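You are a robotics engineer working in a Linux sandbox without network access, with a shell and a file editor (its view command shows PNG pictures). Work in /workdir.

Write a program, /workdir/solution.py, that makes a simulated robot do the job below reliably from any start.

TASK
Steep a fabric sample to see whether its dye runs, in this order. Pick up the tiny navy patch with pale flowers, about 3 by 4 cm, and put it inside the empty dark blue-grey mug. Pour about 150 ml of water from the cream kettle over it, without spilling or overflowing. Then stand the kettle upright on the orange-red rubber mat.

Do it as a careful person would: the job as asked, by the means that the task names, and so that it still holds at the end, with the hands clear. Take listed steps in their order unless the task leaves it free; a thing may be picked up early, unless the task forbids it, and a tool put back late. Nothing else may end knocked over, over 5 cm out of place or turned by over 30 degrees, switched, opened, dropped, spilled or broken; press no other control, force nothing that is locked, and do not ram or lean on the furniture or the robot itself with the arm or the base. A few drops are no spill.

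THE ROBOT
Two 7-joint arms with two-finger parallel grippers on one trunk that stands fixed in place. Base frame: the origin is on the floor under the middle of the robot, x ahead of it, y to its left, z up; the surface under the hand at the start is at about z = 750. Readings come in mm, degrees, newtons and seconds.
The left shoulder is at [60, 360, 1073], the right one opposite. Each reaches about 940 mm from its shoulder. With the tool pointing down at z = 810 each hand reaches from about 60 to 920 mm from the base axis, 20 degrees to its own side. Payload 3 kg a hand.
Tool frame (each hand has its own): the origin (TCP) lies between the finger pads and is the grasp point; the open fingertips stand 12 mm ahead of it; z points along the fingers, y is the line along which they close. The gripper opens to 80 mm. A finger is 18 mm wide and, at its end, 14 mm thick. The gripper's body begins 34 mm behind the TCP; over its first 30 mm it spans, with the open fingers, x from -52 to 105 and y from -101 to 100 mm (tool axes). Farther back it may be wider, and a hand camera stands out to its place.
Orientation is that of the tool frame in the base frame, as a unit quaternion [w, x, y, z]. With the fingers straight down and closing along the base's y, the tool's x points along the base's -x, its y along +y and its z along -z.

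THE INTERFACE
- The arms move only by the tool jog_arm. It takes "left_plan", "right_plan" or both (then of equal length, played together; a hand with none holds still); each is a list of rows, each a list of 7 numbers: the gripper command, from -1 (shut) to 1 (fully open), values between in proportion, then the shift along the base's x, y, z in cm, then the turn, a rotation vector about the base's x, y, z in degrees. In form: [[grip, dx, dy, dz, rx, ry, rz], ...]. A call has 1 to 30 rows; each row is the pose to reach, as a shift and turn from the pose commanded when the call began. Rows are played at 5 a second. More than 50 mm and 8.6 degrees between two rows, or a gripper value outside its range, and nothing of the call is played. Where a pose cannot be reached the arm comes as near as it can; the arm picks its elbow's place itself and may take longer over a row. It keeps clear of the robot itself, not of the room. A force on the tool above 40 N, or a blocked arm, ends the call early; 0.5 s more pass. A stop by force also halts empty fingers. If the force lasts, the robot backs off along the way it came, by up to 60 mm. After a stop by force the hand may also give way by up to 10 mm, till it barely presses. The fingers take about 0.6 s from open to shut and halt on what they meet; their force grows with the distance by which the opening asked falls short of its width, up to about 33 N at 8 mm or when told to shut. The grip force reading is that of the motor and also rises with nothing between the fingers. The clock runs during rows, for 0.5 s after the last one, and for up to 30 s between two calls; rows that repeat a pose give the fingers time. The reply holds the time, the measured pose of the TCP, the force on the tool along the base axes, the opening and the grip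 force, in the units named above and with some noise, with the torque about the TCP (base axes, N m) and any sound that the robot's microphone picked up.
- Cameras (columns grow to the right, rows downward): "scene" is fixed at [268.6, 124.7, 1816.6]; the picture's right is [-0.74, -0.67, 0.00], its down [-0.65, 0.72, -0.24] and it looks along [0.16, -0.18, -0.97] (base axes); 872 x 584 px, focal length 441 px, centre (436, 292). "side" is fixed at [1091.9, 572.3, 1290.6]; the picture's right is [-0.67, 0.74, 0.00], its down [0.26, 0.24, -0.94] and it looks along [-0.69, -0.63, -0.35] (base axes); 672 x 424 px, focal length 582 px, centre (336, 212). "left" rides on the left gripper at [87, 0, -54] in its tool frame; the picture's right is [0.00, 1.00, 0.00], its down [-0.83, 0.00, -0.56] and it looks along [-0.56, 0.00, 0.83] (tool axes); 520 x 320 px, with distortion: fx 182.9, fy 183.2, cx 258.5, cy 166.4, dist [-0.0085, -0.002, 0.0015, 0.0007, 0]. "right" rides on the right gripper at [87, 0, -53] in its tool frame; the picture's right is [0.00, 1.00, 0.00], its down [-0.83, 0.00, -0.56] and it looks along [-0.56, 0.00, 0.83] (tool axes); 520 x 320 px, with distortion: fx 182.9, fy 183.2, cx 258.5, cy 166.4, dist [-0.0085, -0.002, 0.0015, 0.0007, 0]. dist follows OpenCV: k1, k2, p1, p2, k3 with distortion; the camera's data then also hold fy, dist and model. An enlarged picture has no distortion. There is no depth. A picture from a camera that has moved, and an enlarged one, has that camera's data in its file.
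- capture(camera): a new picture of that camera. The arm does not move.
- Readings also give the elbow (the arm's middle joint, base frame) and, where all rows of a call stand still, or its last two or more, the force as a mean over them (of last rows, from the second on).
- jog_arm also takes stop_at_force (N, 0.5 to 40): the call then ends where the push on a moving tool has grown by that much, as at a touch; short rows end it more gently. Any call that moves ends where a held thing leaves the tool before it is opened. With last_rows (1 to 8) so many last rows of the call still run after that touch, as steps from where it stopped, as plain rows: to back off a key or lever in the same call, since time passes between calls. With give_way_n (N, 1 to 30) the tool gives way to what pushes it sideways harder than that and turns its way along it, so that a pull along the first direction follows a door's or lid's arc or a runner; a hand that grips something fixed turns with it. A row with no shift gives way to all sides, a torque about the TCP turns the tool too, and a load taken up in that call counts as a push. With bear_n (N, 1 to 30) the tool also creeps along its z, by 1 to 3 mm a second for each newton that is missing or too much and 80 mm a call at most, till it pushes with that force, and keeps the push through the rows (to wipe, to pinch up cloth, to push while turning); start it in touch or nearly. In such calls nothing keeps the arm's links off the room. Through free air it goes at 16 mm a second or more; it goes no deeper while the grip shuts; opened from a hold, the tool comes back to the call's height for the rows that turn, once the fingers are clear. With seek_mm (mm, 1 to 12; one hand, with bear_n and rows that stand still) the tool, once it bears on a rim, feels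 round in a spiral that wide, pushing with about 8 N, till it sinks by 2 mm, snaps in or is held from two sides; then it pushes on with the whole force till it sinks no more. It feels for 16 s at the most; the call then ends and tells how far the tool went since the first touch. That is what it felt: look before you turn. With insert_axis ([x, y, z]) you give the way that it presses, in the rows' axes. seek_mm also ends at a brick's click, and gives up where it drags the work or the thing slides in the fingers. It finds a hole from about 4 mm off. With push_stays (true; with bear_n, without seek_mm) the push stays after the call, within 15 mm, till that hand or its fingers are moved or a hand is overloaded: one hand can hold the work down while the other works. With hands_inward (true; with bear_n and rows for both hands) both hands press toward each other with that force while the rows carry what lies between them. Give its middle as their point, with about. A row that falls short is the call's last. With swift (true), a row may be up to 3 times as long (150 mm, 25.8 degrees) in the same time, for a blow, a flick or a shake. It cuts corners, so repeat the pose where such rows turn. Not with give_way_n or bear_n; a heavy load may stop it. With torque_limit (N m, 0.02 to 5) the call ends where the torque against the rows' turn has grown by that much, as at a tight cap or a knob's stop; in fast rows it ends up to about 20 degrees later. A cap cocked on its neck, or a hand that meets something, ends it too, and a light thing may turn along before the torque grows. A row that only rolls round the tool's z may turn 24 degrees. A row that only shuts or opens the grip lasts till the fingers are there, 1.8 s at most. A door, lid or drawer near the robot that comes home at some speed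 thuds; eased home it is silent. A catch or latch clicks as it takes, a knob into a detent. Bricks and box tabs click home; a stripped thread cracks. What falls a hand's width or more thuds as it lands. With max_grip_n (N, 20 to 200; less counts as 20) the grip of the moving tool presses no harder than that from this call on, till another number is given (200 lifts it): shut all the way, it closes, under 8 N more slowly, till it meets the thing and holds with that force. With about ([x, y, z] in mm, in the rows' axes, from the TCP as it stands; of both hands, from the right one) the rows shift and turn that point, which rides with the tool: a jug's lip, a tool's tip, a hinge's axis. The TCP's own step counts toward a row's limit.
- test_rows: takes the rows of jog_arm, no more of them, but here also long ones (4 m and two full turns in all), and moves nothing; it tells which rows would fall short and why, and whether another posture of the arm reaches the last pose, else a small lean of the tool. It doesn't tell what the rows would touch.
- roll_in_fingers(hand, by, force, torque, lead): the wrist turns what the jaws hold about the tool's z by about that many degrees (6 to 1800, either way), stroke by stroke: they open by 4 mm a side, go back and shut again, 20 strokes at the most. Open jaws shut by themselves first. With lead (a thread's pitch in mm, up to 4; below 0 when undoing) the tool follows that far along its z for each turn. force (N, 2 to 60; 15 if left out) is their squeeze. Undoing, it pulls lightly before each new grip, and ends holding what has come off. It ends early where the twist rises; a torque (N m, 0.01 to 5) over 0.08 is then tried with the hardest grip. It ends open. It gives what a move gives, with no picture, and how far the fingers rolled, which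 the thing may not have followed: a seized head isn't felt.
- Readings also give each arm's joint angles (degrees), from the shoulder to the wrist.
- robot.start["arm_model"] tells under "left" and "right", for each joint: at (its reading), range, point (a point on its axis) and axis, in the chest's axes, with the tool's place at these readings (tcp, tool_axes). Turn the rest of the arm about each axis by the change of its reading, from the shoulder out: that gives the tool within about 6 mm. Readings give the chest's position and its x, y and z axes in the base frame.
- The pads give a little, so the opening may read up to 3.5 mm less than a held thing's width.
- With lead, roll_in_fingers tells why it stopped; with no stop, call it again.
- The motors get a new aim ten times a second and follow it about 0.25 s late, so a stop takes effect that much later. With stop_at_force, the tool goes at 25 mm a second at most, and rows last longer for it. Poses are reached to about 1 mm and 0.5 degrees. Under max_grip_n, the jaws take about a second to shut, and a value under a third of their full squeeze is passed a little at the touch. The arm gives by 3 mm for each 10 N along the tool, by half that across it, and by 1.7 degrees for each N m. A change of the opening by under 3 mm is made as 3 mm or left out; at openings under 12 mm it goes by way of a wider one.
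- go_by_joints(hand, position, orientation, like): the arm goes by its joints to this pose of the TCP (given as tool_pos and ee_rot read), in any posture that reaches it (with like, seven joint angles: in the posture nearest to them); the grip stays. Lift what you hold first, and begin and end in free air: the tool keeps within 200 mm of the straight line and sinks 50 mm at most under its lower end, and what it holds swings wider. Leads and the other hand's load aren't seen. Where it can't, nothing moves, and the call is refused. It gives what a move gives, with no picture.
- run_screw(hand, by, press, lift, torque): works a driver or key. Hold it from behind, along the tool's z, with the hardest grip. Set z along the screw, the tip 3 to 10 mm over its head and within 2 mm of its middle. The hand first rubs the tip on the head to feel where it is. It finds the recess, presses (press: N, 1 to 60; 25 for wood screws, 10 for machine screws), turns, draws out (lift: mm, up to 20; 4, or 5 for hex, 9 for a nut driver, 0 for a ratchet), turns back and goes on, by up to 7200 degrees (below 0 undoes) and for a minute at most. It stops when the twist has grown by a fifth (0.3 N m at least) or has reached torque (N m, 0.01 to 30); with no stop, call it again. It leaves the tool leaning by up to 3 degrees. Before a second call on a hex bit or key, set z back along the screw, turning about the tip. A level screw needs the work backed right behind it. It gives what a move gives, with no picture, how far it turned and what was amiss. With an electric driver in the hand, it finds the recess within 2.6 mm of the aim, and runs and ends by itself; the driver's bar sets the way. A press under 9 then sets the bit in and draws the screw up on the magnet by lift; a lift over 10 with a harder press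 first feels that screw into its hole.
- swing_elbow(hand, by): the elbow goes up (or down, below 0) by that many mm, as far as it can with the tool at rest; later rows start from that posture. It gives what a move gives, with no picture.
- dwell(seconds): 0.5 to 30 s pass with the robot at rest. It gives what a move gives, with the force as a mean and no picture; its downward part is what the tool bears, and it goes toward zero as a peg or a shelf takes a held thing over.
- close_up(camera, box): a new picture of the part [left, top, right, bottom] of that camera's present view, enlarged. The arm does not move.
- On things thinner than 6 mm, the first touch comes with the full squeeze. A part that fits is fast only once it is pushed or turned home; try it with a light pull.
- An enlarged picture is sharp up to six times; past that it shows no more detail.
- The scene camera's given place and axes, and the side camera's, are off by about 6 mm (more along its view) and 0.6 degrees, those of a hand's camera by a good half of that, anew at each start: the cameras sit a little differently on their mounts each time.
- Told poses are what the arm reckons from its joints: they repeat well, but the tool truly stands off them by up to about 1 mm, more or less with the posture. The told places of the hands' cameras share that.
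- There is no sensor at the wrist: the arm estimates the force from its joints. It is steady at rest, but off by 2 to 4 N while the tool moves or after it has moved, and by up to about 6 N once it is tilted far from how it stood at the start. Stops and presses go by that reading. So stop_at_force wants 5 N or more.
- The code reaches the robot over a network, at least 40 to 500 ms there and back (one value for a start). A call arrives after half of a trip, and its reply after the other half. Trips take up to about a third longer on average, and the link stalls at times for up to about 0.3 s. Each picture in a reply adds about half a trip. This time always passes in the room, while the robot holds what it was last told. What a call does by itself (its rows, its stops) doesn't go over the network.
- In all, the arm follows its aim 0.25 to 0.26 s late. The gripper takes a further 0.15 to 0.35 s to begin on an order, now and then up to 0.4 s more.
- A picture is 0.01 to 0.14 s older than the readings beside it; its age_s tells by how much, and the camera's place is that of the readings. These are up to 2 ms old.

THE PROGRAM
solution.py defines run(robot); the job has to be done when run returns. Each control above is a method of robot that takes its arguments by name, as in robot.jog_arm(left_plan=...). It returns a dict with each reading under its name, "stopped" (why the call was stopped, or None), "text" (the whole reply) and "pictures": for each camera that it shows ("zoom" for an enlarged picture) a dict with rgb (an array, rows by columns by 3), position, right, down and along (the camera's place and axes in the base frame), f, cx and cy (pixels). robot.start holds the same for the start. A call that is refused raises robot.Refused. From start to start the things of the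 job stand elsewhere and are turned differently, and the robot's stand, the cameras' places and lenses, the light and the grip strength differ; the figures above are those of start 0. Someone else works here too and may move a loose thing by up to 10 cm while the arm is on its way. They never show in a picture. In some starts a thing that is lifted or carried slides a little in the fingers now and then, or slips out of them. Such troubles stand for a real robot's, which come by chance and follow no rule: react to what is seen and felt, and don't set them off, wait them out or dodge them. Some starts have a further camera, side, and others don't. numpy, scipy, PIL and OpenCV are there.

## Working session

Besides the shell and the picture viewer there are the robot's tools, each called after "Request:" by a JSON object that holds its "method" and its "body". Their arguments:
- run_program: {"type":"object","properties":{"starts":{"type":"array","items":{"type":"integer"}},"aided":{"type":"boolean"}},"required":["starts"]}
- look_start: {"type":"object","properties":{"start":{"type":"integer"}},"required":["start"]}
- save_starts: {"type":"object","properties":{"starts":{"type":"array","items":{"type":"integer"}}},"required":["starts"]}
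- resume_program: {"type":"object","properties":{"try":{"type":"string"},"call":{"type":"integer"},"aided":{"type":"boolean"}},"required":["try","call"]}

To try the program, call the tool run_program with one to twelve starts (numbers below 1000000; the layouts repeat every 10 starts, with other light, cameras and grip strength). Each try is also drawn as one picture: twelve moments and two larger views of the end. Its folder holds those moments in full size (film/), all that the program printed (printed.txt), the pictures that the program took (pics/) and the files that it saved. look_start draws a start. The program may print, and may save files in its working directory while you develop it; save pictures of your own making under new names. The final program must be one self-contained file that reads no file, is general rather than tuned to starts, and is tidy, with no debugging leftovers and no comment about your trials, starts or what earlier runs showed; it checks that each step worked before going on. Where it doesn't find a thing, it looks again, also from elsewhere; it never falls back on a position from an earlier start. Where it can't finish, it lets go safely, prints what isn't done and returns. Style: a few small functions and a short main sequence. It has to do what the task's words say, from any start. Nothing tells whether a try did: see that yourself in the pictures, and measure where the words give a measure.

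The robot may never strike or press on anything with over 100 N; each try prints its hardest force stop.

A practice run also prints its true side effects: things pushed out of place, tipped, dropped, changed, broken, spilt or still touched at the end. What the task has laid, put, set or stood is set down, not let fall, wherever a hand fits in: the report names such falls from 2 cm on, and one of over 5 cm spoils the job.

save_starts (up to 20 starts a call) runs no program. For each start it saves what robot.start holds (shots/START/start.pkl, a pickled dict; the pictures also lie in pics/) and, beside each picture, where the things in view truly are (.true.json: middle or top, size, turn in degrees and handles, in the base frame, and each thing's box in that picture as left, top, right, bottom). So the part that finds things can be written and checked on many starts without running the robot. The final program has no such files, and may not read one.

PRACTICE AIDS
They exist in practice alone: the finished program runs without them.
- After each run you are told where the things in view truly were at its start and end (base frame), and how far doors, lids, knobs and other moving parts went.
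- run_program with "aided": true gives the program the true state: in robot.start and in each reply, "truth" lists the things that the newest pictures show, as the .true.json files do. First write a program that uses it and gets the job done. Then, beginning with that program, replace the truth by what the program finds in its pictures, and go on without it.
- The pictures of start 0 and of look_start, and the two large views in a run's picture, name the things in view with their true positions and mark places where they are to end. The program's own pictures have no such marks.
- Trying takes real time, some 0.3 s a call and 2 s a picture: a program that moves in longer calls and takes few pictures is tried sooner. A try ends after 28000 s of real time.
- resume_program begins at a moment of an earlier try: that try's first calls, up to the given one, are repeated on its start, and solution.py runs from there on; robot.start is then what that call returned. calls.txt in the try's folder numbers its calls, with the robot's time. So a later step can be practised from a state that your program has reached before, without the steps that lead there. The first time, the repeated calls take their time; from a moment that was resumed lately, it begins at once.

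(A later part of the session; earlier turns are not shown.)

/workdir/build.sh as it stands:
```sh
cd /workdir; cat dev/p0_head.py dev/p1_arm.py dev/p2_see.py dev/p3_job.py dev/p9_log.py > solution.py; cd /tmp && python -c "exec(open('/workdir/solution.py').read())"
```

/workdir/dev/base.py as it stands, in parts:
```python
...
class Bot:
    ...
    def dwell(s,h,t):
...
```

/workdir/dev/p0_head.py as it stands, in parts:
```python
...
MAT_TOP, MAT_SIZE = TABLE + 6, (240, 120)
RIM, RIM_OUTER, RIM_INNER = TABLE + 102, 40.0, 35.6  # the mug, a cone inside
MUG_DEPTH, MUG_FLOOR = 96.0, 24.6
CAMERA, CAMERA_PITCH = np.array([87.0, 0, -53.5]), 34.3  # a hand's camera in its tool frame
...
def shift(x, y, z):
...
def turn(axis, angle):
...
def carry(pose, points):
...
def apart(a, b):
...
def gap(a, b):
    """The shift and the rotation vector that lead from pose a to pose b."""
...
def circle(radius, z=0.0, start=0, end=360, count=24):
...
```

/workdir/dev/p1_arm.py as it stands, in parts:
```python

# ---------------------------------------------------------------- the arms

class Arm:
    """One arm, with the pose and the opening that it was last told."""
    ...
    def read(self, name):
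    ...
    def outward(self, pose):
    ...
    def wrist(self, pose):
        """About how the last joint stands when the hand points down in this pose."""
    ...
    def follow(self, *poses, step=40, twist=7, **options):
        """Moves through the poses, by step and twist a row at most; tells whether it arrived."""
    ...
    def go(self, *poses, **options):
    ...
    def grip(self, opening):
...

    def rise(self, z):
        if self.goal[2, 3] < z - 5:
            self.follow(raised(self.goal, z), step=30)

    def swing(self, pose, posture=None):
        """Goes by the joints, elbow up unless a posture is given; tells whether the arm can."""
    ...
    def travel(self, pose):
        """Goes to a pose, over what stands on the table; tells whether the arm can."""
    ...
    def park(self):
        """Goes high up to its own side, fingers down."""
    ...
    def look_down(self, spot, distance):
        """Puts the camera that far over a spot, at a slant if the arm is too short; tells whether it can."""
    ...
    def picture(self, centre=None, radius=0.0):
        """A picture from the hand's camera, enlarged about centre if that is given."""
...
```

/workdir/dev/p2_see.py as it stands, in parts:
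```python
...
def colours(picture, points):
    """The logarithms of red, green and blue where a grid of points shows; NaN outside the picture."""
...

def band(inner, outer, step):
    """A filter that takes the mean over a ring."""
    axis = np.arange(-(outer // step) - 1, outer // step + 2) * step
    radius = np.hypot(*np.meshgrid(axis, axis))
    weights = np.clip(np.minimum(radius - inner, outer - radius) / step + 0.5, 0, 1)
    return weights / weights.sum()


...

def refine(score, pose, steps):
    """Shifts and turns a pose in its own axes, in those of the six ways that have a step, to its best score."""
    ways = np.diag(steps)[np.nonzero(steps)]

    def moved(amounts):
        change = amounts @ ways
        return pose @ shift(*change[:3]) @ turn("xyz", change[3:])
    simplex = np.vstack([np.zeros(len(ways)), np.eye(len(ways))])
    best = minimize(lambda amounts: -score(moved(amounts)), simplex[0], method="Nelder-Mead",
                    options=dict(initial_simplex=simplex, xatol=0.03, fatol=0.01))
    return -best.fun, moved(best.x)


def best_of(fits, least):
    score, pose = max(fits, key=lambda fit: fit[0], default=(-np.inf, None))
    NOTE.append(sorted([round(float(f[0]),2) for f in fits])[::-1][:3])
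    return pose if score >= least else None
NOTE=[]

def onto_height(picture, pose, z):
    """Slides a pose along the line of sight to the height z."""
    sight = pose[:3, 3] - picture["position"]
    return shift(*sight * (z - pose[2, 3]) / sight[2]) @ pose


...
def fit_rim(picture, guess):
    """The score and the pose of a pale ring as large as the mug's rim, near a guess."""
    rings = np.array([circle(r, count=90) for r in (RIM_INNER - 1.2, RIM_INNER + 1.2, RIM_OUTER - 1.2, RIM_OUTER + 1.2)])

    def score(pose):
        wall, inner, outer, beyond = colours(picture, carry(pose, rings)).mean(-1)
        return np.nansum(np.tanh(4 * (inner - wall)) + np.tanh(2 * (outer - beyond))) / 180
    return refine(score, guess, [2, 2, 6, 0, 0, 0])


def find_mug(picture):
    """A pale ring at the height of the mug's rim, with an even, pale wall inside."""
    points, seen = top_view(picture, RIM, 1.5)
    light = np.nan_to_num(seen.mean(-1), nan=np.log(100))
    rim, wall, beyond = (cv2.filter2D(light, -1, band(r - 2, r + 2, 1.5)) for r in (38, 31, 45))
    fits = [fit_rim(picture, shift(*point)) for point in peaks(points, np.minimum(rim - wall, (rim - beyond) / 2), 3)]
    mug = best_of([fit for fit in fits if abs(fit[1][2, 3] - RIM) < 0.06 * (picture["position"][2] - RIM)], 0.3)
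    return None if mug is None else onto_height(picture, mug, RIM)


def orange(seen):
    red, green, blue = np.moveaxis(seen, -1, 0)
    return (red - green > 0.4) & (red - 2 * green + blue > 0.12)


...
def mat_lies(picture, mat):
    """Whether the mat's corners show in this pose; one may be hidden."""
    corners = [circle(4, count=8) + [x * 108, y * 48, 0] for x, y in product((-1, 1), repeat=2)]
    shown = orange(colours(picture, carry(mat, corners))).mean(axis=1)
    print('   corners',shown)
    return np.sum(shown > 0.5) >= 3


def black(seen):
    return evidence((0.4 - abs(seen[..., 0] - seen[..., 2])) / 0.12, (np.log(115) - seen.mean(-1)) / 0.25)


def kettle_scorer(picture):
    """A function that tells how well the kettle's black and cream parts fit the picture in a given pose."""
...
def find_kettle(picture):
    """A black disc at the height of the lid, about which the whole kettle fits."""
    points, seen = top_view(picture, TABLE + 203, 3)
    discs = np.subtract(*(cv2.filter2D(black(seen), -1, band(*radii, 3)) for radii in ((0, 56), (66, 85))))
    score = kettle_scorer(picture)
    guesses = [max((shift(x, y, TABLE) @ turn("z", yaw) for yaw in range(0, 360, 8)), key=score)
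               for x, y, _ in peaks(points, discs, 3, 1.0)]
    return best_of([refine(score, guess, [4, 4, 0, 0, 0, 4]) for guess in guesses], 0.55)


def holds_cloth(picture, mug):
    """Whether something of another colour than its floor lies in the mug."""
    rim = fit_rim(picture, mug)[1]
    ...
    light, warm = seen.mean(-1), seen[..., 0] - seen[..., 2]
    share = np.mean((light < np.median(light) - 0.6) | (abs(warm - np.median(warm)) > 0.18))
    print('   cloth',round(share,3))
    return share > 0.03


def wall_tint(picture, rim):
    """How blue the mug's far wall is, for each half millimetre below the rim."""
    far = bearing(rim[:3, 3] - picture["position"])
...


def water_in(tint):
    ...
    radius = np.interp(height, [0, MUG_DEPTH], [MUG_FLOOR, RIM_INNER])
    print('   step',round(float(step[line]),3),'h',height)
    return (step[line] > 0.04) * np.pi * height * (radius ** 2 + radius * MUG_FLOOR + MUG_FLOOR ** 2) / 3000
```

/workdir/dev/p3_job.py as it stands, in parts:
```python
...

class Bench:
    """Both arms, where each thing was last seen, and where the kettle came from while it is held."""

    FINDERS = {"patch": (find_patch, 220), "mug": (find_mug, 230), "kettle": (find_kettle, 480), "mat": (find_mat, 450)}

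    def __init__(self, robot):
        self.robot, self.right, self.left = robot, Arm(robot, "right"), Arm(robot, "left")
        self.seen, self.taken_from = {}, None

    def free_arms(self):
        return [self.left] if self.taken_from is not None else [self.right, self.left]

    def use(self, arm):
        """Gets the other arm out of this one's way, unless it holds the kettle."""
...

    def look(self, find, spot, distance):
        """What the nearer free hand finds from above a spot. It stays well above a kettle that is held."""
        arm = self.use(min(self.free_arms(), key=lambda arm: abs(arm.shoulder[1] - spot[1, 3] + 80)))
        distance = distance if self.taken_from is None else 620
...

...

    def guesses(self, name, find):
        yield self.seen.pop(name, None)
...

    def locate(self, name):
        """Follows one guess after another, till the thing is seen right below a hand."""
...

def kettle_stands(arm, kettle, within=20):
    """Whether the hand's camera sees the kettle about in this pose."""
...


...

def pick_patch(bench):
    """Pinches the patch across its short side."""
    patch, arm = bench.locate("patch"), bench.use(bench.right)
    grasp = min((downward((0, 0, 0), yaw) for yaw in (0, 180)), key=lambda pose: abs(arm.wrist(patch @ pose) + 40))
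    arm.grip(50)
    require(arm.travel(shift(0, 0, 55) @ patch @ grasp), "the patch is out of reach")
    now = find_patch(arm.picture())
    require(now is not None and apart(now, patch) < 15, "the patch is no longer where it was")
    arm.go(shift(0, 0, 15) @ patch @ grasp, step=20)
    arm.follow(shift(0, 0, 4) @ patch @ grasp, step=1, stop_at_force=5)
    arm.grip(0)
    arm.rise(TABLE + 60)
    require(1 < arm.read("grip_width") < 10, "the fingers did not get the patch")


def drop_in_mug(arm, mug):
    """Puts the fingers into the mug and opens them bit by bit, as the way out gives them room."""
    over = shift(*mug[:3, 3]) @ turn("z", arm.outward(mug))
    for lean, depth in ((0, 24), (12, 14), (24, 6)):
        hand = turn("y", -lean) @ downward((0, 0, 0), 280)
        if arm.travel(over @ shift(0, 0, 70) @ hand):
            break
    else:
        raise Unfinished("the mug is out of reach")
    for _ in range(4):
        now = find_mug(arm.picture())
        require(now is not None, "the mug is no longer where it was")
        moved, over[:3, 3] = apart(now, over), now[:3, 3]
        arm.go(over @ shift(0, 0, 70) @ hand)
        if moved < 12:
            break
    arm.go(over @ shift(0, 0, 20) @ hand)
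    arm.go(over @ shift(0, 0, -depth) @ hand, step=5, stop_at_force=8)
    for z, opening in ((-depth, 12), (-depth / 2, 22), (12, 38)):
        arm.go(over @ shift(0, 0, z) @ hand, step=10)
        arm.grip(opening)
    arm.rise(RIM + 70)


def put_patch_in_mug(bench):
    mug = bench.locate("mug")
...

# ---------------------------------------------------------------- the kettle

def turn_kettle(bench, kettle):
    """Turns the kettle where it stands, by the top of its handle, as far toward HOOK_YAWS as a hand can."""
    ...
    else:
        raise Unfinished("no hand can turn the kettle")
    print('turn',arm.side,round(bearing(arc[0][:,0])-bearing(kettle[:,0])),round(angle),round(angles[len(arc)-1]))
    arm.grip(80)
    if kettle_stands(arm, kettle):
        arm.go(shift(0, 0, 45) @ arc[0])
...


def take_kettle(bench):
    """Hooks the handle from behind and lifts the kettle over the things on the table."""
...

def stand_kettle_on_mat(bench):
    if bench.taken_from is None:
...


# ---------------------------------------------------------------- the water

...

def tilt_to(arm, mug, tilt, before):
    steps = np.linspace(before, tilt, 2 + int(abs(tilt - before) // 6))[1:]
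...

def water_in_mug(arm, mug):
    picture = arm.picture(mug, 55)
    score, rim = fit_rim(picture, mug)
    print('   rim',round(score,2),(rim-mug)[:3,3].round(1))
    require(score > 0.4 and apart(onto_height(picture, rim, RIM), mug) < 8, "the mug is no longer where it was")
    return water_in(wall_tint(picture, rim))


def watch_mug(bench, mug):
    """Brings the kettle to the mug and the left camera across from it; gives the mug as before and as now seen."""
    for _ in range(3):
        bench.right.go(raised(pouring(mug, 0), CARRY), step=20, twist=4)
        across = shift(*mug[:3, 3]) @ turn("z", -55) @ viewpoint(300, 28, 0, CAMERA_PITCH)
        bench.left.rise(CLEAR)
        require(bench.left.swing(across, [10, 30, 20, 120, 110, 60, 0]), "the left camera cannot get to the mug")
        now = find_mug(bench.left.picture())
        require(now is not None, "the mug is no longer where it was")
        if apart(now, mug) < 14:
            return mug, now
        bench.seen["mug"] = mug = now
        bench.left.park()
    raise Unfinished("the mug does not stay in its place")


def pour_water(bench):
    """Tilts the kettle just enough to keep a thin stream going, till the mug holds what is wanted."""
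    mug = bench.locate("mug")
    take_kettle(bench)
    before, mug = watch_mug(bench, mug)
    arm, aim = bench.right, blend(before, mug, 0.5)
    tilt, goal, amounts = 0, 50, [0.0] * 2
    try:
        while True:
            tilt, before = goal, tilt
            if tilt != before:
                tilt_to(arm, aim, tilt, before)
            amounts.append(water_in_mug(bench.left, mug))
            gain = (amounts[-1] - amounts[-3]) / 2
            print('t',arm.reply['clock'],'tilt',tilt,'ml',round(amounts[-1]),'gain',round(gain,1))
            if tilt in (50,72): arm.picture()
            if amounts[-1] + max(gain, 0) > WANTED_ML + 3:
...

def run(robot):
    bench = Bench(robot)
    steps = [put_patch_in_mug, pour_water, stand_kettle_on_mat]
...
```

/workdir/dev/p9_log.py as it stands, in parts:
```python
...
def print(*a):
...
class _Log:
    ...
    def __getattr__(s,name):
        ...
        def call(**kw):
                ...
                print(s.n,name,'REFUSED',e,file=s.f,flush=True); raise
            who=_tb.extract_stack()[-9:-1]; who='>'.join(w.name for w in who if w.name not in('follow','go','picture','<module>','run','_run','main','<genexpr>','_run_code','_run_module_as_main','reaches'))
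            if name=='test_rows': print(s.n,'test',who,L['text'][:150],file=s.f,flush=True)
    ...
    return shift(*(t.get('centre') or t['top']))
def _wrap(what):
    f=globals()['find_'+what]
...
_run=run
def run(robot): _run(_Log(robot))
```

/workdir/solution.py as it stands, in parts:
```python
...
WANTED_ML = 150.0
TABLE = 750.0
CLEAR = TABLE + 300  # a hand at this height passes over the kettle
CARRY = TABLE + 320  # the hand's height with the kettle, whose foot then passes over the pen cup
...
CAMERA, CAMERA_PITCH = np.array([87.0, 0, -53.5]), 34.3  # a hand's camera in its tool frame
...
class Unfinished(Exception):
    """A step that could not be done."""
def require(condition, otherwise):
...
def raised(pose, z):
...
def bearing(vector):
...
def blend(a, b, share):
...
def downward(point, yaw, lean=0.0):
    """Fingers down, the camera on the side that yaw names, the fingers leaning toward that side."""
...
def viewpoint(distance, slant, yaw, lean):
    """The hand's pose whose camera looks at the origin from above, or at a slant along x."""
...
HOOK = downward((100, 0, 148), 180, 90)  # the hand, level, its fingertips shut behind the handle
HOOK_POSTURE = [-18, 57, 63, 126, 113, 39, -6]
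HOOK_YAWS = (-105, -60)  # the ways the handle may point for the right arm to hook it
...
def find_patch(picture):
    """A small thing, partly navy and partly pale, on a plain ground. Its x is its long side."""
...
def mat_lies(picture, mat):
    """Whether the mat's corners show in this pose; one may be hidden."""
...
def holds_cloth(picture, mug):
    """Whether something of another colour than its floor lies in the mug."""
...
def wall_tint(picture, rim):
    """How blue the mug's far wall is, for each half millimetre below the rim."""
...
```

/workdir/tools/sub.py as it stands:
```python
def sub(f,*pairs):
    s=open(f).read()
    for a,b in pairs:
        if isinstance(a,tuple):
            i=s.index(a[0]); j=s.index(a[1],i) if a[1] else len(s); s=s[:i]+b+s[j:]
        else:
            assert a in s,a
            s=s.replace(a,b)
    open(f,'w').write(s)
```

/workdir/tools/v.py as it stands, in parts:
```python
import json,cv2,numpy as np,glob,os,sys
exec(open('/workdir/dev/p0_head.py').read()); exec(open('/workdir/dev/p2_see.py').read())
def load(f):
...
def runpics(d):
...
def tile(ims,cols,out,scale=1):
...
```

```bash
cd /workdir && cp -r dev dev_011 && cat > /tmp/e.py <<'E'
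exec(open('/workdir/tools/sub.py').read())
sub('dev/p0_head.py',
 ("TABLE + 102, 40.0, 35.6","TABLE + 102, 40.8, 36.3"),("96.0, 24.6","96.0, 24.9"))
sub('dev/p2_see.py',
 (("def band(","def refine("),'''def ring_mean(values, inner, outer, step):
    """For each point of a top view, the mean of the values in a ring about it."""
    axis = np.arange(-(outer // step) - 1, outer // step + 2) * step
    radius = np.hypot(*np.meshgrid(axis, axis))
    weights = np.clip(np.minimum(radius - inner, outer - radius) / step + 0.5, 0, 1)
    return cv2.filter2D(values, -1, weights / weights.sum(), borderType=cv2.BORDER_CONSTANT)


def peaks(points, scores, least):
    """The score and the place of the three highest separate maxima in a top view."""
    tops = (scores >= cv2.dilate(scores, np.ones((25, 25)))) & (scores > least)
    return [(scores[tops][k], shift(*points[tops][k])) for k in np.argsort(-scores[tops])[:3]]


'''),
 (("    NOTE.append","def onto_height"),"    return pose if score >= least else None\n\n\n"),
 (("    rings = np.array(","\n    def score"),'''    rings = np.array([circle(edge + side, count=90) for edge in (RIM_INNER, RIM_OUTER) for side in (-1.2, 1.2)])
'''),
 (("    rim, wall, beyond = (cv2","def orange"),'''    rim, wall, beyond = (ring_mean(light, r - 2, r + 2, 1.5) for r in (38.5, 31.5, 45.5))
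    fits = [fit_rim(picture, guess) for _, guess in peaks(points, np.minimum(rim - wall, (rim - beyond) / 2), 0)]
    leeway = 15 + 0.04 * (picture["position"][2] - RIM)
    mug = best_of([(score, pose) for score, pose in fits if abs(pose[2, 3] - RIM) < leeway], 0.45)
    return None if mug is None else onto_height(picture, mug, RIM)


'''),
 ("    print('   corners',shown)\n",""),
 (("    discs = np.subtract","def holds_cloth"),'''    discs = ring_mean(black(seen), 0, 56, 3) - ring_mean(black(seen), 66, 85, 3)
    score, fits = kettle_scorer(picture), []
    for disc, lid in peaks(points, discs, 0.9):
        guess = max((lid @ shift(0, 0, -203) @ turn("z", yaw) for yaw in range(0, 360, 8)), key=score)
        fit, pose = refine(score, guess, [4, 4, 0, 0, 0, 4])
        if apart(pose, guess) < 30:
            fits.append((disc + fit, pose))
    return best_of(fits, 1.75)


'''),
 ("(0.4 - abs(seen[..., 0] - seen[..., 2])) / 0.12, (np.log(115)","(0.42 - abs(seen[..., 0] - seen[..., 2])) / 0.12, (np.log(135)"),
 (("    share = np.mean((light","def wall_tint"),'''    return np.mean((light < np.median(light) - 0.6) | (abs(warm - np.median(warm)) > 0.18)) > 0.03


'''),
 ("    print('   step',round(float(step[line]),3),'h',height)\n",""),
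)
E
python /tmp/e.py && cat >> tools/v.py <<'E'
NOTE=[]
_best_of=best_of
def best_of(fits,least):
    NOTE.append(sorted([round(float(f[0]),2) for f in fits])[::-1][:3]); return _best_of(fits,least)
def stress(p,gain,cast):
    q=dict(p); q['rgb']=np.clip(p['rgb']*gain*np.exp([cast/2,0,-cast/2]),0,255).astype(np.uint8); return q
E
cat > /tmp/st.py <<'E'
exec(open('/workdir/tools/v.py').read())
from multiprocessing import Pool
what=sys.argv[1]; key={'kettle':'take_kettle','patch':'pick_patch','mug':'','mat':'stand_kettle'}[what]
P=[]
for d in sorted(glob.glob('/workdir/runs/01[01]_*')):
    first=True; n=0
    for p in runpics(d):
        w=p['who']; p['start']=d[-2:]+p['cam'][0]
        if p['cam']=='scene':
            if first: P.append(p); first=False
        elif 'zoom' in p['file'] or d[-2:]=='35' and p['call']>30: pass
        elif what=='mug' and (w.endswith('put_patch_in_mug>locate>look') or w.endswith('drop_in_mug') or w.endswith('watch_mug')) or what!='mug' and key in w and (w.endswith('locate>look') or w.endswith('pick_patch')):
            if n<int(sys.argv[2]): P.append(p); n+=1
F=globals()['find_'+what]
def job(i):
    p=P[i]; ref=F(p); out=[f"{p['start']} {None if ref is None else ref[:2,3].round()} {NOTE[-1][:2]}"]
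    for g,c in ((0.78,0.13),(0.78,-0.13),(1.25,0.13),(1.25,-0.13)):
        f=F(stress(p,g,c))
        if f is None or ref is None: out.append(f"{'NONE' if f is None else 'EXTRA'}{NOTE[-1][:2]}")
        else:
            a=abs(gap(f,ref)[1][2]); a=min(a,180-a) if what!='kettle' else a
            out.append(f"{'BAD' if apart(f,ref)>6 or a>6 else ''}{apart(f,ref):.0f},{a:.0f}{NOTE[-1][:2]}")
    return ' '.join(out).replace(', ',' ')
with Pool(2) as pool: print('\n'.join(pool.map(job,range(len(P)))))
E
OMP_NUM_THREADS=1 python /tmp/st.py kettle 2
```

```text
20s [409. 244.] [2.45 1.06] 1,1[2.28 1.4] 0,0[2.2 1.22] 0,1[2.56] 0,0[2.55 1.01]
20l [409. 234.] [2.64 1.36] 1,0[2.59 0.59] 1,0[2.65 0.68] 2,1[2.53 1.38] 1,0[2.63 1.4]
20l [409. 234.] [2.65 1.37] 1,0[2.61] 0,0[2.66 0.6] 2,1[2.53 1.37] 0,0[2.61 1.4]
23s [405. 336.] [2.53 0.84] 1,1[2.35 0.95] 1,0[2.33 1.33] 1,0[2.51 0.8] 1,0[2.52 0.89]
23l [410. 338.] [2.6 1.36] 1,0[2.62 1.45] 1,0[2.6 1.42] 4,2[2.31 1.38] 3,1[2.31 1.41]
23l [416. 329.] [2.64 1.35] 2,0[2.63 1.54] 2,0[2.66 1.48] 1,0[2.43 1.36] 1,1[2.47 1.39]
24s [391. 343.] [2.44 0.9] 1,1[2.24 1.04] 0,1[2.21 1.09] 1,0[2.42 0.67] 1,1[2.52 0.79]
24l [385. 343.] [2.53 1.46] 3,1[2.2 1.21] 2,0[2.59 1.78] 1,1[1.9] 1,0[2.58 1.39]
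24l [392. 342.] [2.5 1.48] 2,0[2.16 1.19] 1,0[2.63 1.76] 5,1[1.84] 1,1[2.59 1.32]
29s [276. 370.] [1.9 1.63] 1,1[1.94] NONE[1.38] NONE[1.64] BAD9,6[1.97 1.65]
29l [288. 377.] [2.54] 1,0[2.51] 1,0[2.54] 1,0[2.44] 1,0[2.48]
29l [288. 377.] [2.48] 1,0[2.45 0.59] 1,0[2.48] 1,1[2.41] 1,0[2.46]
30s [402. 231.] [2.41 0.99] 1,1[2.25 1.13] 0,0[2.14 1.34] 0,1[2.19] 2,0[2.13]
30r None [] NONE[] NONE[] NONE[] NONE[]
30l [409. 234.] [2.7 1.37] 1,0[2.68 1.34] 0,0[2.64 1.34] 1,1[2.49 1.37] 1,1[2.48]
35s [388. 354.] [2.57] 1,0[2.43] 0,0[2.47 1.41] 1,0[2.44] 1,1[2.47]
36s [428. 376.] [2.53] 2,0[2.41] 1,0[2.39 1.09] 0,0[2.31] 0,0[2.47]
36l [436. 367.] [2.47 1.38] 2,2[2.41 1.55] BAD6,2[2.49 1.64] 4,1[2.28 1.41] 3,0[2.39 1.42]
37s [441. 333.] [2.51 0.8] 1,0[2.41 1.05] 1,1[2.38 1.28] 1,0[2.28] 0,0[2.28]
37l [436. 334.] [2.53 1.23] 1,0[2.58 1.53] 5,2[2.51 1.5] 2,1[2.19] 1,1[2.2]
37l [435. 335.] [2.53 1.15] 2,0[2.6 1.42] 2,1[2.6 1.44] 2,1[1.99] 1,0[2.02]
38s [359. 207.] [2.4 1.12] 0,0[2.25 1.2] 0,0[2.12] 1,0[2.51] 0,0[2.49]
38l [356. 201.] [2.54 1.46] 1,1[2.52] 2,0[2.42] BAD7,1[2.49 1.49] 1,1[2.45 1.5]
38l [353. 196.] [2.57 1.45] 1,1[2.55] 1,1[2.51] 1,1[2.51 1.49] 1,1[2.52 1.5]
39s [302. 377.] [2.31] 1,1[2.25] 0,0[2.09 1.2] 1,1[2.33] 1,0[2.43]
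39l [290. 371.] [2.35 1.31] 1,0[2.33] 1,1[2.27 1.31] 1,1[2.3] 1,0[2.28]
39l [288. 369.] [2.41 1.36] 0,0[2.4] 1,0[2.32] 1,0[2.39] 1,0[2.36]
```

```bash
cd /workdir && for w in patch mug mat; do echo == $w; OMP_NUM_THREADS=1 python /tmp/st.py $w 3 > /tmp/st_$w.txt 2>&1; grep -c . /tmp/st_$w.txt; grep "BAD\|NONE\|None\|EXTRA" /tmp/st_$w.txt; done; grep "s \[" /tmp/st_patch.txt
```

```text
== patch
30
29s [ 509. -196.] [1.0 0.53] BAD1,7[1.0 0.54] 1,5[1.0 0.54] 0,0[1.0 0.48] 0,0[1.0 0.5]
== mug
39
30r [ 787. -124.] [0.73 0.08] 0,0[0.73 0.13] 0,0[0.73 0.13] NONE[0.08 0.04] NONE[0.13 0.08]
30r [ 787. -124.] [0.73 0.08] 0,0[0.73 0.27] 0,0[0.73 0.26] NONE[0.26 0.09] NONE[0.26 0.1]
37r [786. -77.] [0.64 0.09] 0,0[0.63 0.09] 0,0[0.63 0.09] NONE[0.12 0.11] NONE[0.12 0.11]
37r [786. -77.] [0.74 0.08] 0,0[0.74 0.09] 0,0[0.74 0.08] NONE[0.33 0.08] NONE[0.29 0.08]
== mat
18
20s [ 522. -219.] [1.0 0.0] 0,0[1.0 0.01] 0,0[1.0 0.04] 0,0[1.0 0.0] 0,0[1.0 0.0]
23s [ 516. -238.] [1.0 0.0] 0,0[1.0 0.0] 0,0[1.0 0.14] 0,0[1.0 0.0] 0,0[1.0 0.0]
24s [ 523. -228.] [1.0 0.0] 0,0[1.0 0.19] 0,0[1.0 0.25] 0,3[1.0 0.43] 0,3[1.0 0.37]
29s [ 509. -196.] [1.0 0.53] BAD1,7[1.0 0.54] 1,5[1.0 0.54] 0,0[1.0 0.48] 0,0[1.0 0.5]
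30s [ 512. -230.] [1.0 0.84] 0,0[1.0 0.73] 0,0[1.0 0.81] 0,0[1.0 0.81] 0,0[1.0 0.82]
35s [ 498. -232.] [1.0 0.0] 0,0[1.0 0.0] 1,4[1.0 0.02] 0,0[1.0 0.0] 0,0[1.0 0.0]
36s [ 512. -172.] [1.0 0.72] 0,0[1.0 0.0] 0,0[1.0 0.02] 0,0[0.99 0.81] 0,0[1.0 0.83]
37s [ 520. -184.] [1.0 0.92] 0,4[1.0 0.28] 0,4[1.0 0.28] 0,0[1.0 0.74] 0,0[1.0 0.91]
38s [ 518. -232.] [1.0 0.07] 0,0[1.0 0.08] 0,0[1.0 0.55] 0,0[1.0 0.01] 0,0[1.0 0.16]
39s [ 530. -178.] [1.0 0.25] 0,0[1.0 0.04] 0,0[1.0 0.74] 0,0[1.0 0.0] 0,0[1.0 0.24]
```

```bash
cd /workdir && cat > /tmp/a.py <<'E'
exec(open('/workdir/tools/v.py').read())
ims=[]
for d in ('011_start30','011_start37'):
    P=[p for p in runpics('/workdir/runs/'+d) if p['cam']=='right' and 'put_patch' in p['who'] and 'pick_patch' not in p['who']]
    ims+=[P[0]['rgb'],P[1]['rgb'],P[2]['rgb']]
    for p in P[:3]:
        f=find_mug(p); L=colours(p,carry(f,np.array([circle(r,count=90) for r in (20,30,34,38.5,44)]))); print(d,p['file'][-12:],np.median(np.exp(L)-8,axis=1).round().tolist())
tile(ims,3,'view/m.png',0.85)
E
python /tmp/a.py; cat /tmp/st_mug.txt | cut -c1-40 | paste - - - 
```

```text
011_start30 cs/008_right [[155.0, 150.0, 118.0], [194.0, 189.0, 152.0], [207.0, 203.0, 165.0], [255.0, 255.0, 248.0], [117.0, 90.0, 59.0]]
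011_start30 ics/009_zoom [[157.0, 151.0, 120.0], [195.0, 190.0, 152.0], [214.0, 209.0, 169.0], [255.0, 255.0, 255.0], [118.0, 89.0, 57.0]]
011_start30 cs/033_right [[186.0, 182.0, 145.0], [196.0, 191.0, 152.0], [203.0, 196.0, 158.0], [255.0, 255.0, 242.0], [119.0, 86.0, 68.0]]
011_start37 cs/008_right [[158.0, 150.0, 120.0], [206.0, 197.0, 158.0], [218.0, 208.0, 169.0], [255.0, 255.0, 248.0], [122.0, 94.0, 62.0]]
011_start37 ics/009_zoom [[140.0, 134.0, 106.0], [180.0, 171.0, 137.0], [194.0, 186.0, 150.0], [255.0, 255.0, 241.0], [107.0, 79.0, 49.0]]
011_start37 cs/033_right [[187.0, 179.0, 140.0], [198.0, 189.0, 149.0], [208.0, 197.0, 156.0], [255.0, 255.0, 237.0], [131.0, 89.0, 71.0]]
20s [ 787. -117.] [0.94 0.09] 0,0[0.94 0	20r [ 784. -126.] [0.88 0.16] 0,0[0.88 0	20r [ 784. -125.] [0.85 0.12] 0,0[0.85 0
20r [ 785. -125.] [0.9 0.27] 0,0[0.9 0.3	23s [ 784. -135.] [0.9 0.12] 0,0[0.89 0.	23r [ 784. -127.] [0.77 0.13] 0,0[0.77 0
23r [ 784. -128.] [0.77 0.1] 0,0[0.77 0.	23r [ 784. -127.] [0.78 0.14] 0,0[0.78 0	24s [ 788. -125.] [0.94 0.08] 0,0[0.93 0
24r [ 786. -130.] [0.81 0.18] 0,0[0.8 0.	24r [ 784. -132.] [0.8 0.09] 0,0[0.8 0.0	24r [ 785. -130.] [0.81 0.09] 0,0[0.8 0.
29s [776. -91.] [0.95 0.11] 0,0[0.95 0.1	29r [783. -75.] [0.84 0.13] 0,0[0.84 0.1	29r [784. -75.] [0.8 0.16] 0,0[0.8 0.16]
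29r [783. -75.] [0.85 0.13] 0,0[0.85 0.1	30s [ 775. -129.] [0.77 0.11] 0,0[0.77 0	30r [ 787. -124.] [0.73 0.08] 0,0[0.73 0
30r [ 788. -126.] [0.75 0.13] 0,0[0.75 0	30r [ 787. -124.] [0.73 0.08] 0,0[0.73 0	35s [ 764. -131.] [0.88 0.18] 0,0[0.88 0
35r [ 786. -124.] [0.75 0.12] 0,0[0.75 0	35r [ 785. -124.] [0.74 0.16] 0,0[0.73 0	36s [775. -69.] [0.82 0.1] 0,0[0.82 0.1]
36r [787. -77.] [0.81 0.13] 0,0[0.8 0.13	36r [787. -78.] [0.78 0.13] 0,0[0.77 0.1	36r [786. -77.] [0.82 0.07] 0,0[0.81 0.3
37s [785. -82.] [0.81 0.1] 0,0[0.81 0.1]	37r [786. -77.] [0.64 0.09] 0,0[0.63 0.0	37r [785. -77.] [0.74 0.12] 0,0[0.73 0.1
37r [786. -77.] [0.74 0.08] 0,0[0.74 0.0	38s [ 782. -131.] [0.88 0.14] 0,0[0.87 0	38r [ 785. -125.] [0.88 0.13] 0,0[0.87 0
38r [ 787. -126.] [0.83 0.17] 0,0[0.83 0	38r [ 785. -126.] [0.89 0.13] 0,0[0.88 0	39s [795. -75.] [0.92 0.14] 0,0[0.92 0.1
39r [788. -78.] [0.82 0.14] 0,0[0.81 0.1	39r [788. -80.] [0.79 0.16] 0,0[0.79 0.1	39r [788. -78.] [0.84 0.36] 0,0[0.83 0.3
```

View /workdir/view/m.png

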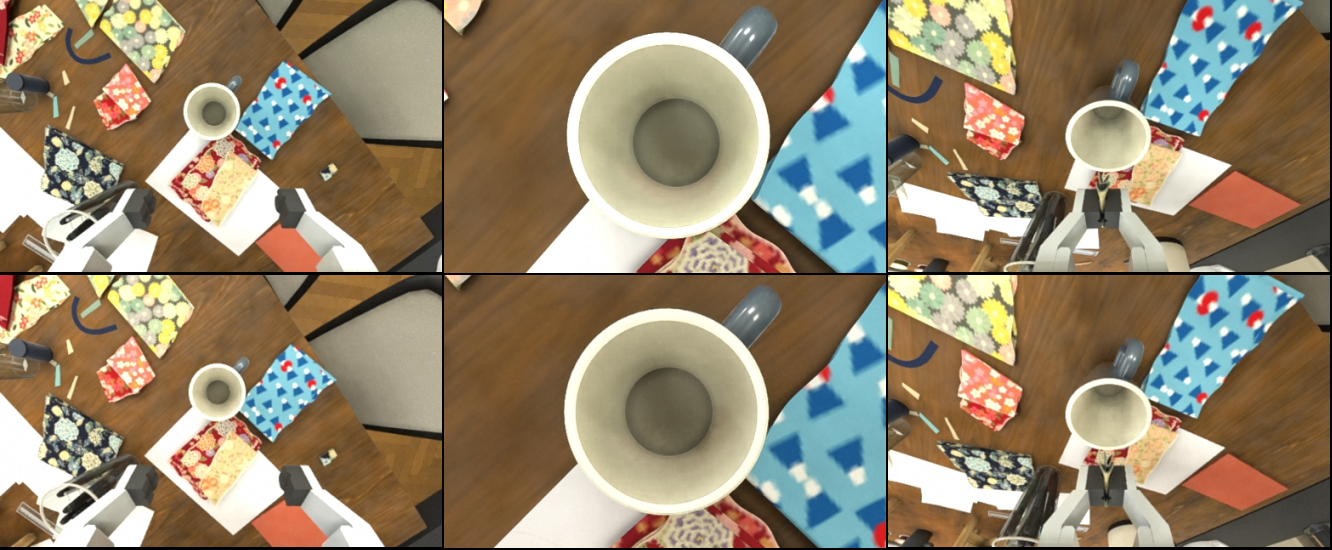

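```bash
cd /workdir && cat > /tmp/e.py <<'E'
exec(open('/workdir/tools/sub.py').read())
sub('dev/p2_see.py',
 ("carry(pose, rings)).mean(-1)","carry(pose, rings)).min(-1)"),
 ("light = np.nan_to_num(seen.mean(-1), nan=np.log(100))","light = np.nan_to_num(seen.min(-1), nan=np.log(100))"),
)
E
python /tmp/e.py; OMP_NUM_THREADS=1 python /tmp/st.py mug 3 > /tmp/st_mug.txt; grep "BAD\|NONE\|None\|EXTRA" /tmp/st_mug.txt;  cat /tmp/st_mug.txt | sed 's/ 0,0\[/[/g' | awk '{print}' | grep "^30\|^37\|^24"; grep -o "\[[0-9.]* [0-9.]*\]" /tmp/st_mug.txt | tr -d '[]' | awk '$1<1.01{if($1<m||!m)m=$1; if($2>M)M=$2}END{print m,M}'
```

```text
30r [ 787. -124.] [0.83 0.15] 0,0[0.82 0.15] 0,0[0.74 0.14] 0,0[0.71 0.15] NONE[0.14 0.1]
37r [786. -77.] [0.77 0.2] 0,0[0.76 0.19] 0,0[0.65 0.14] 0,0[0.6 0.05] NONE[0.14 0.05]
24s [ 788. -125.] [0.96 0.18][0.95 0.16][0.95 0.18][0.95 0.18][0.92 0.18]
24r [ 786. -131.] [0.86 0.2][0.85 0.2][0.85 0.21][0.82 0.2][0.7 0.15]
24r [ 784. -132.] [0.84 0.1][0.83 0.12][0.84 0.12][0.84 0.1][0.82 0.11]
24r [ 785. -130.] [0.86 0.16][0.85 0.16][0.84 0.15][0.81 0.16][0.7 0.15]
30s [ 775. -129.] [0.82 0.12][0.81 0.12][0.75 0.18][0.68 0.12][0.57 0.13]
30r [ 787. -124.] [0.83 0.15][0.82 0.15][0.74 0.14][0.71 0.15] NONE[0.14 0.1]
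30r [ 788. -126.] [0.83 0.15][0.83 0.15][0.8 0.15][0.77 0.15][0.64 0.15]
30r [ 787. -124.] [0.82 0.26][0.82 0.26][0.75 0.26][0.71 0.26][0.55 0.11]
37s [785. -82.] [0.86 0.12][0.85 0.12][0.79 0.09][0.77 0.13][0.65 0.08]
37r [786. -77.] [0.77 0.2][0.76 0.19][0.65 0.14][0.6 0.05] NONE[0.14 0.05]
37r [785. -77.] [0.82 0.14][0.81 0.14][0.79 0.14][0.76 0.14][0.62 0.14]
37r [786. -77.] [0.83 0.29][0.82 0.35][0.76 0.08][0.72 0.35][0.55 0.1]
0.14 0.36
```

```bash
cd /workdir && cat > /tmp/e.py <<'E'
exec(open('/workdir/tools/sub.py').read())
sub('dev/p3_job.py',
 (("class Bench:","    def free_arms"),'''class Bench:
    """Both arms, the one that looked last, where each thing was last seen, and whether the kettle is held."""

    FINDERS = {"patch": (find_patch, 220), "mug": (find_mug, 230),
               "kettle": (find_kettle, 480), "mat": (find_mat, 450)}  # each with the distance that it looks from

    def __init__(self, robot):
        self.robot, self.right, self.left = robot, Arm(robot, "right"), Arm(robot, "left")
        self.eye, self.seen, self.kettle_held = self.right, {}, False

'''),
 ("if self.taken_from is not None else [self.right","if self.kettle_held else [self.right"),
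 (("        arm = self.use(min(self.free_arms()","    def guesses"),'''        self.eye = self.use(min(self.free_arms(), key=lambda arm: abs(arm.shoulder[1] - spot[1, 3] + 80)))
        return find(self.eye.picture()) if self.eye.look_down(spot, 620 if self.kettle_held else distance) else None

    def survey(self):
        """Notes where the scene camera sees what is still missing, with the free arms out of its view."""
        self.use(None)
        picture = self.robot.capture(camera="scene")["pictures"]["scene"]
        for name, (find, _) in self.FINDERS.items():
            if self.seen.get(name) is None:
                self.seen[name] = find(picture)

'''),
 (("def kettle_stands","# ------"),'''def kettle_stands(arm, kettle):
    """Whether the hand's camera sees the kettle about in this pose."""
    score, pose = refine(kettle_scorer(arm.picture()), kettle, [5, 5, 0, 0, 0, 3])
    return score > 0.45 and apart(pose @ HOOK, kettle @ HOOK) < 24 and abs(gap(pose, kettle)[1][2]) < 12


'''),
 (("def pick_patch","# ---------------------------------------------------------------- the kettle"),'''def pick_patch(bench):
    """Pinches the patch across its short side; beside the mug, with the hand's flat side toward the mug."""
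    patch, mug, arm = bench.locate("patch"), bench.seen["mug"], bench.use(bench.right)
    require(apart(patch, mug) > 95, "the patch lies too near the mug")
    yaws = [bearing(gap(mug, patch)[0])] if apart(patch, mug) < 190 else bearing(patch[:, 0]) + np.array([0, 180])
    grasp = min((downward(patch[:3, 3], yaw) for yaw in yaws), key=lambda pose: abs(arm.wrist(pose) + 40))
    arm.grip(50)
    require(arm.travel(shift(0, 0, 65) @ grasp), "the patch is out of reach")
    now = find_patch(arm.picture())
    require(now is not None and apart(now, patch) < 12, "the patch is no longer where it was")
    arm.go(shift(0, 0, 20) @ grasp, step=20)
    arm.follow(shift(0, 0, 4) @ grasp, step=1, stop_at_force=5)
    arm.grip(0)
    arm.rise(TABLE + 70)
    require(arm.pinches(), "the fingers did not get the patch")


def hover_over_mug(bench):
    """Brings the fingers over the mug, upright if the arm is long enough; gives how deep they may go in."""
    mug = bench.seen["mug"]
    for _ in range(4):
        arm = bench.use(bench.right)
        over = shift(*mug[:3, 3] + [0, 0, 70]) @ turn("z", arm.outward(mug))
        depth = next((depth for lean, depth in ((0, 24), (12, 14), (24, 6))
                      if arm.travel(over @ turn("y", -lean) @ downward((0, 0, 0), 280))), None)
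        require(depth, "the mug is out of reach")
        now = find_mug(arm.picture())
        if now is not None and apart(now, mug) < 12:
            arm.go(shift(*gap(mug, now)[0]) @ shift(0, 0, -50) @ arm.goal)
            return depth
        mug = bench.locate("mug")
    raise Unfinished("the mug does not stay in its place")


def drop_in_mug(bench):
    """Puts the fingers into the mug and opens them bit by bit, as the way out gives them room."""
    arm, depth = bench.right, hover_over_mug(bench)
    at_rim = shift(0, 0, RIM - arm.goal[2, 3]) @ arm.goal
    arm.go(shift(0, 0, -depth) @ at_rim, step=5, stop_at_force=8)
    for z, opening in ((-depth, 12), (-depth / 2, 22), (12, 38)):
        arm.go(shift(0, 0, z) @ at_rim, step=10)
        arm.grip(opening)
    arm.rise(RIM + 70)


def patch_in_mug(bench):
    mug = bench.locate("mug")
    return holds_cloth(bench.eye.picture(mug, 55), mug)


def put_patch_in_mug(bench):
    if not patch_in_mug(bench):
        pick_patch(bench)
        drop_in_mug(bench)
        require(patch_in_mug(bench), "the patch is not in the mug")


def lay_patch_back(bench):
    arm, place = bench.right, bench.seen["patch"][:3, 3]
    if arm.travel(downward(place + [0, 0, 65], bearing(arm.goal[:, 0]))):
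        arm.follow(shift(0, 0, -55) @ arm.goal, step=5, stop_at_force=8)
        arm.grip(50)


'''),
 (("    print('turn'","    arm.grip(80)\n    if kettle"),""),
 (("def take_kettle","# ---------------------------------------------------------------- the water"),'''def face_kettle(bench):
    """Finds the kettle and has its handle point the way that the right hand comes from."""
    for _ in range(6):
        kettle = bench.locate("kettle")
        if HOOK_YAWS[0] < bearing(kettle[:, 0]) < HOOK_YAWS[1]:
            return kettle
        turn_kettle(bench, kettle)
    raise Unfinished("the kettle's handle does not face the hand")


def take_kettle(bench):
    """Hooks the handle from behind and lifts the kettle over the things on the table."""
    kettle, arm = face_kettle(bench), bench.use(bench.right)
    arm.grip(80)
    arm.rise(CLEAR)
    require(arm.swing(kettle @ shift(90, 0, 160) @ HOOK, HOOK_POSTURE), "the kettle is out of reach")
    for before in (shift(90, 0, 160), shift(60, 0, 0)):
        arm.go(kettle @ before @ HOOK)
        require(kettle_stands(arm, kettle), "the kettle is no longer where it was")
    bench.kettle_held = True
    for depth in (0, 7, 14):
        arm.grip(80)
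        arm.follow(kettle @ shift(-depth, 0, 0) @ HOOK, step=5, stop_at_force=8)
        if arm.grip(0) < 3:
            break
    else:
        raise Unfinished("the fingers did not shut behind the handle")
    bench.seen["kettle"], unloaded = arm.goal @ np.linalg.inv(HOOK), arm.read("wrist_force")[2]
    arm.go(shift(0, 0, 30) @ arm.goal, step=5)
    require(unloaded - arm.read("wrist_force")[2] > 4, "the kettle did not come along")
    require(kettle_stands(arm, arm.goal @ np.linalg.inv(HOOK)), "the kettle hangs askew")
    arm.go(raised(arm.goal, CARRY), step=20)


def carry_kettle(arm, place):
    """Brings the kettle just above a place, over the things on the table."""
    if apart(arm.goal, place @ HOOK) > 30:
        arm.go(raised(arm.goal, CARRY), raised(place @ HOOK, CARRY), step=25, twist=4)
    arm.go(shift(0, 0, 15) @ place @ HOOK, step=20)


def set_kettle_down(bench, place):
    """Lowers the kettle onto a place, lets go and draws the hand back."""
    arm = bench.right
    carry_kettle(arm, place)
    arm.follow(shift(0, 0, -2) @ place @ HOOK, step=2)
    arm.grip(80)
    bench.seen["kettle"], bench.kettle_held = place, False
    arm.follow(arm.goal @ shift(0, 0, -70), step=20)


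def stand_kettle_on_mat(bench):
    if not bench.kettle_held:
        take_kettle(bench)
    mat = bench.locate("mat")
    place = shift(*mat[:3, 3]) @ turn("z", HOOK_YAWS[1] - 5)
    carry_kettle(bench.right, place)
    require(mat_lies(bench.left.picture(), mat), "the mat is no longer where it was")
    set_kettle_down(bench, place)
    require(kettle_stands(bench.right, place) and mat_lies(bench.left.picture(), mat), "the kettle is not on the mat")


'''),
 (("def tilt_to",None),'''def water_in_mug(arm, mug):
    picture = arm.picture(mug, 55)
    score, rim = fit_rim(picture, mug)
    require(score > 0.4 and apart(onto_height(picture, rim, RIM), mug) < 8, "the mug is no longer where it was")
    return water_in(wall_tint(picture, rim))


def watch_mug(bench, mug):
    """Brings the kettle to the mug and the left camera across from it; gives the aim, and the mug as seen there."""
    for _ in range(3):
        bench.right.go(raised(pouring(mug, 0), CARRY), step=20, twist=4)
        across = shift(*mug[:3, 3]) @ turn("z", -55) @ viewpoint(300, 28, 0, CAMERA_PITCH)
        bench.left.rise(CLEAR)
        require(bench.left.swing(across, [10, 30, 20, 120, 110, 60, 0]), "the left camera cannot get to the mug")
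        now = find_mug(bench.left.picture())
        require(now is not None, "the mug is no longer where it was")
        if apart(now, mug) < 14:
            return blend(mug, now, 0.5), now
        bench.seen["mug"] = mug = now
        bench.left.park()
    raise Unfinished("the mug does not stay in its place")


def pour_water(bench):
    """Tilts the kettle just enough to keep a thin stream going, till the mug holds what is wanted."""
    mug = bench.locate("mug")
    take_kettle(bench)
    aim, mug = watch_mug(bench, mug)
    arm, tilt, amounts = bench.right, 44, []
    arm.go(*[pouring(aim, step) for step in np.linspace(0, tilt, 9)], step=15, twist=3)
    try:
        while tilt < 95 and len(amounts) < 150:
            amounts.append(water_in_mug(bench.left, mug))
            require(amounts[-1] > max(amounts) - 40, "the water's line does not show any more")
            missing, gain = WANTED_ML - amounts[-1], max(0, amounts[-1] - amounts[-3:][0]) / 2
            if missing < gain + 3:
                arm.go(pouring(aim, tilt - 10), twist=5)
                bench.robot.dwell(seconds=2)
                if water_in_mug(bench.left, mug) > WANTED_ML - 10:
                    return
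                arm.go(pouring(aim, tilt), twist=2)
            elif gain < 5:
                tilt += np.clip(missing / 40, 0.4, 1) if amounts[-1] else 2
                arm.go(pouring(aim, tilt))
        raise Unfinished("the kettle gives no more water")
    finally:
        arm.go(*[pouring(aim, step) for step in np.linspace(tilt - 10, 0, 13)], step=15, twist=3)


# ---------------------------------------------------------------- the job

def let_go(bench):
    """Puts back what is still held, and takes the hands away."""
    bench.left.park()
    if bench.kettle_held:
        set_kettle_down(bench, bench.seen["kettle"])
    elif bench.right.pinches():
        lay_patch_back(bench)
    bench.right.park()


def attempt(step, bench):
    try:
        step(bench)
        return True
    except (Unfinished, bench.robot.Refused) as trouble:
        print(f"{step.__name__}: {trouble}")
        return False


def run(robot):
    bench, steps = Bench(robot), [put_patch_in_mug, pour_water, stand_kettle_on_mat]
    for _ in range(7):
        while steps and attempt(steps[0], bench):
            steps.pop(0)
        attempt(let_go, bench)
        if not steps:
            return print("Done.")
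    print("Not done:", ", ".join(step.__name__.replace("_", " ") for step in steps))
'''),
)
sub('dev/p1_arm.py',
 ("    def rise(self, z):",'''    def pinches(self):
        """Whether the fingers are shut with something thin between them."""
        return self.opening == 0 and 1 < self.read("grip_width") < 15

    def rise(self, z):'''))
sub('dev/p9_log.py',
 ("def _wrap(what):",'''NOTE=[]
_best_of=best_of
def best_of(fits,least):
    NOTE.append(sorted([round(float(f[0]),2) for f in fits])[::-1][:3]); return _best_of(fits,least)
_refine=refine
def refine(score,pose,steps):
    s,p=_refine(score,pose,steps); who=_tb.extract_stack()[-2].name
    if who=='kettle_stands': print('   stands',round(s,2),np.round(gap(np.eye(4),np.linalg.inv(pose)@p),1).ravel()[[0,1,5]])
    return s,p
_pouring=pouring; _TILT=[0]
def pouring(mug,tilt):
    _TILT[0]=tilt; return _pouring(mug,tilt)
_water_in=water_in
def water_in(tint):
    ml=_water_in(tint); step=np.convolve(tint, np.r_[np.ones(8), 0, 0, -np.ones(8)] / 8, "valid")
    print('t','tilt',round(float(_TILT[0]),1),'ml',round(ml),'step',round(float(step[8:].max()),3)); _LAST[:]=[round(ml),round(float(_TILT[0]))]; return ml
_LAST=[]
def _wrap(what):'''),
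 ("def run(robot): _run(_Log(robot))","def run(robot):\n    _run(_Log(robot)); print('settled',*_LAST)"),
 ("'_run_module_as_main','reaches')","'_run_module_as_main','reaches','attempt')"))
E
python /tmp/e.py && sh build.sh && awk 'length>120{print FILENAME": "FNR}' dev/p[0-3]_{head,arm,see,job}.py 2>/dev/null; python -m pyflakes solution.py 2>&1 | head; grep -n "taken_from\|print" dev/p[123]_{arm,see,job}.py 2>/dev/null
```

```text
python3.13: No module named pyflakes
dev/p3_job.py:295:        print(f"{step.__name__}: {trouble}")
dev/p3_job.py:306:            return print("Done.")
dev/p3_job.py:307:    print("Not done:", ", ".join(step.__name__.replace("_", " ") for step in steps))
```

```bash
cd /workdir && cat > /tmp/e.py <<'E'
exec(open('/workdir/tools/sub.py').read())
sub('dev/p3_job.py',
 ("    kettle, arm = face_kettle(bench), bench.use(bench.right)\n","    if bench.kettle_held:\n        return\n    kettle, arm = face_kettle(bench), bench.use(bench.right)\n"),
 ("    if not bench.kettle_held:\n        take_kettle(bench)\n","    take_kettle(bench)\n"))
E
python /tmp/e.py && sh build.sh
```

```text
(no output)
```

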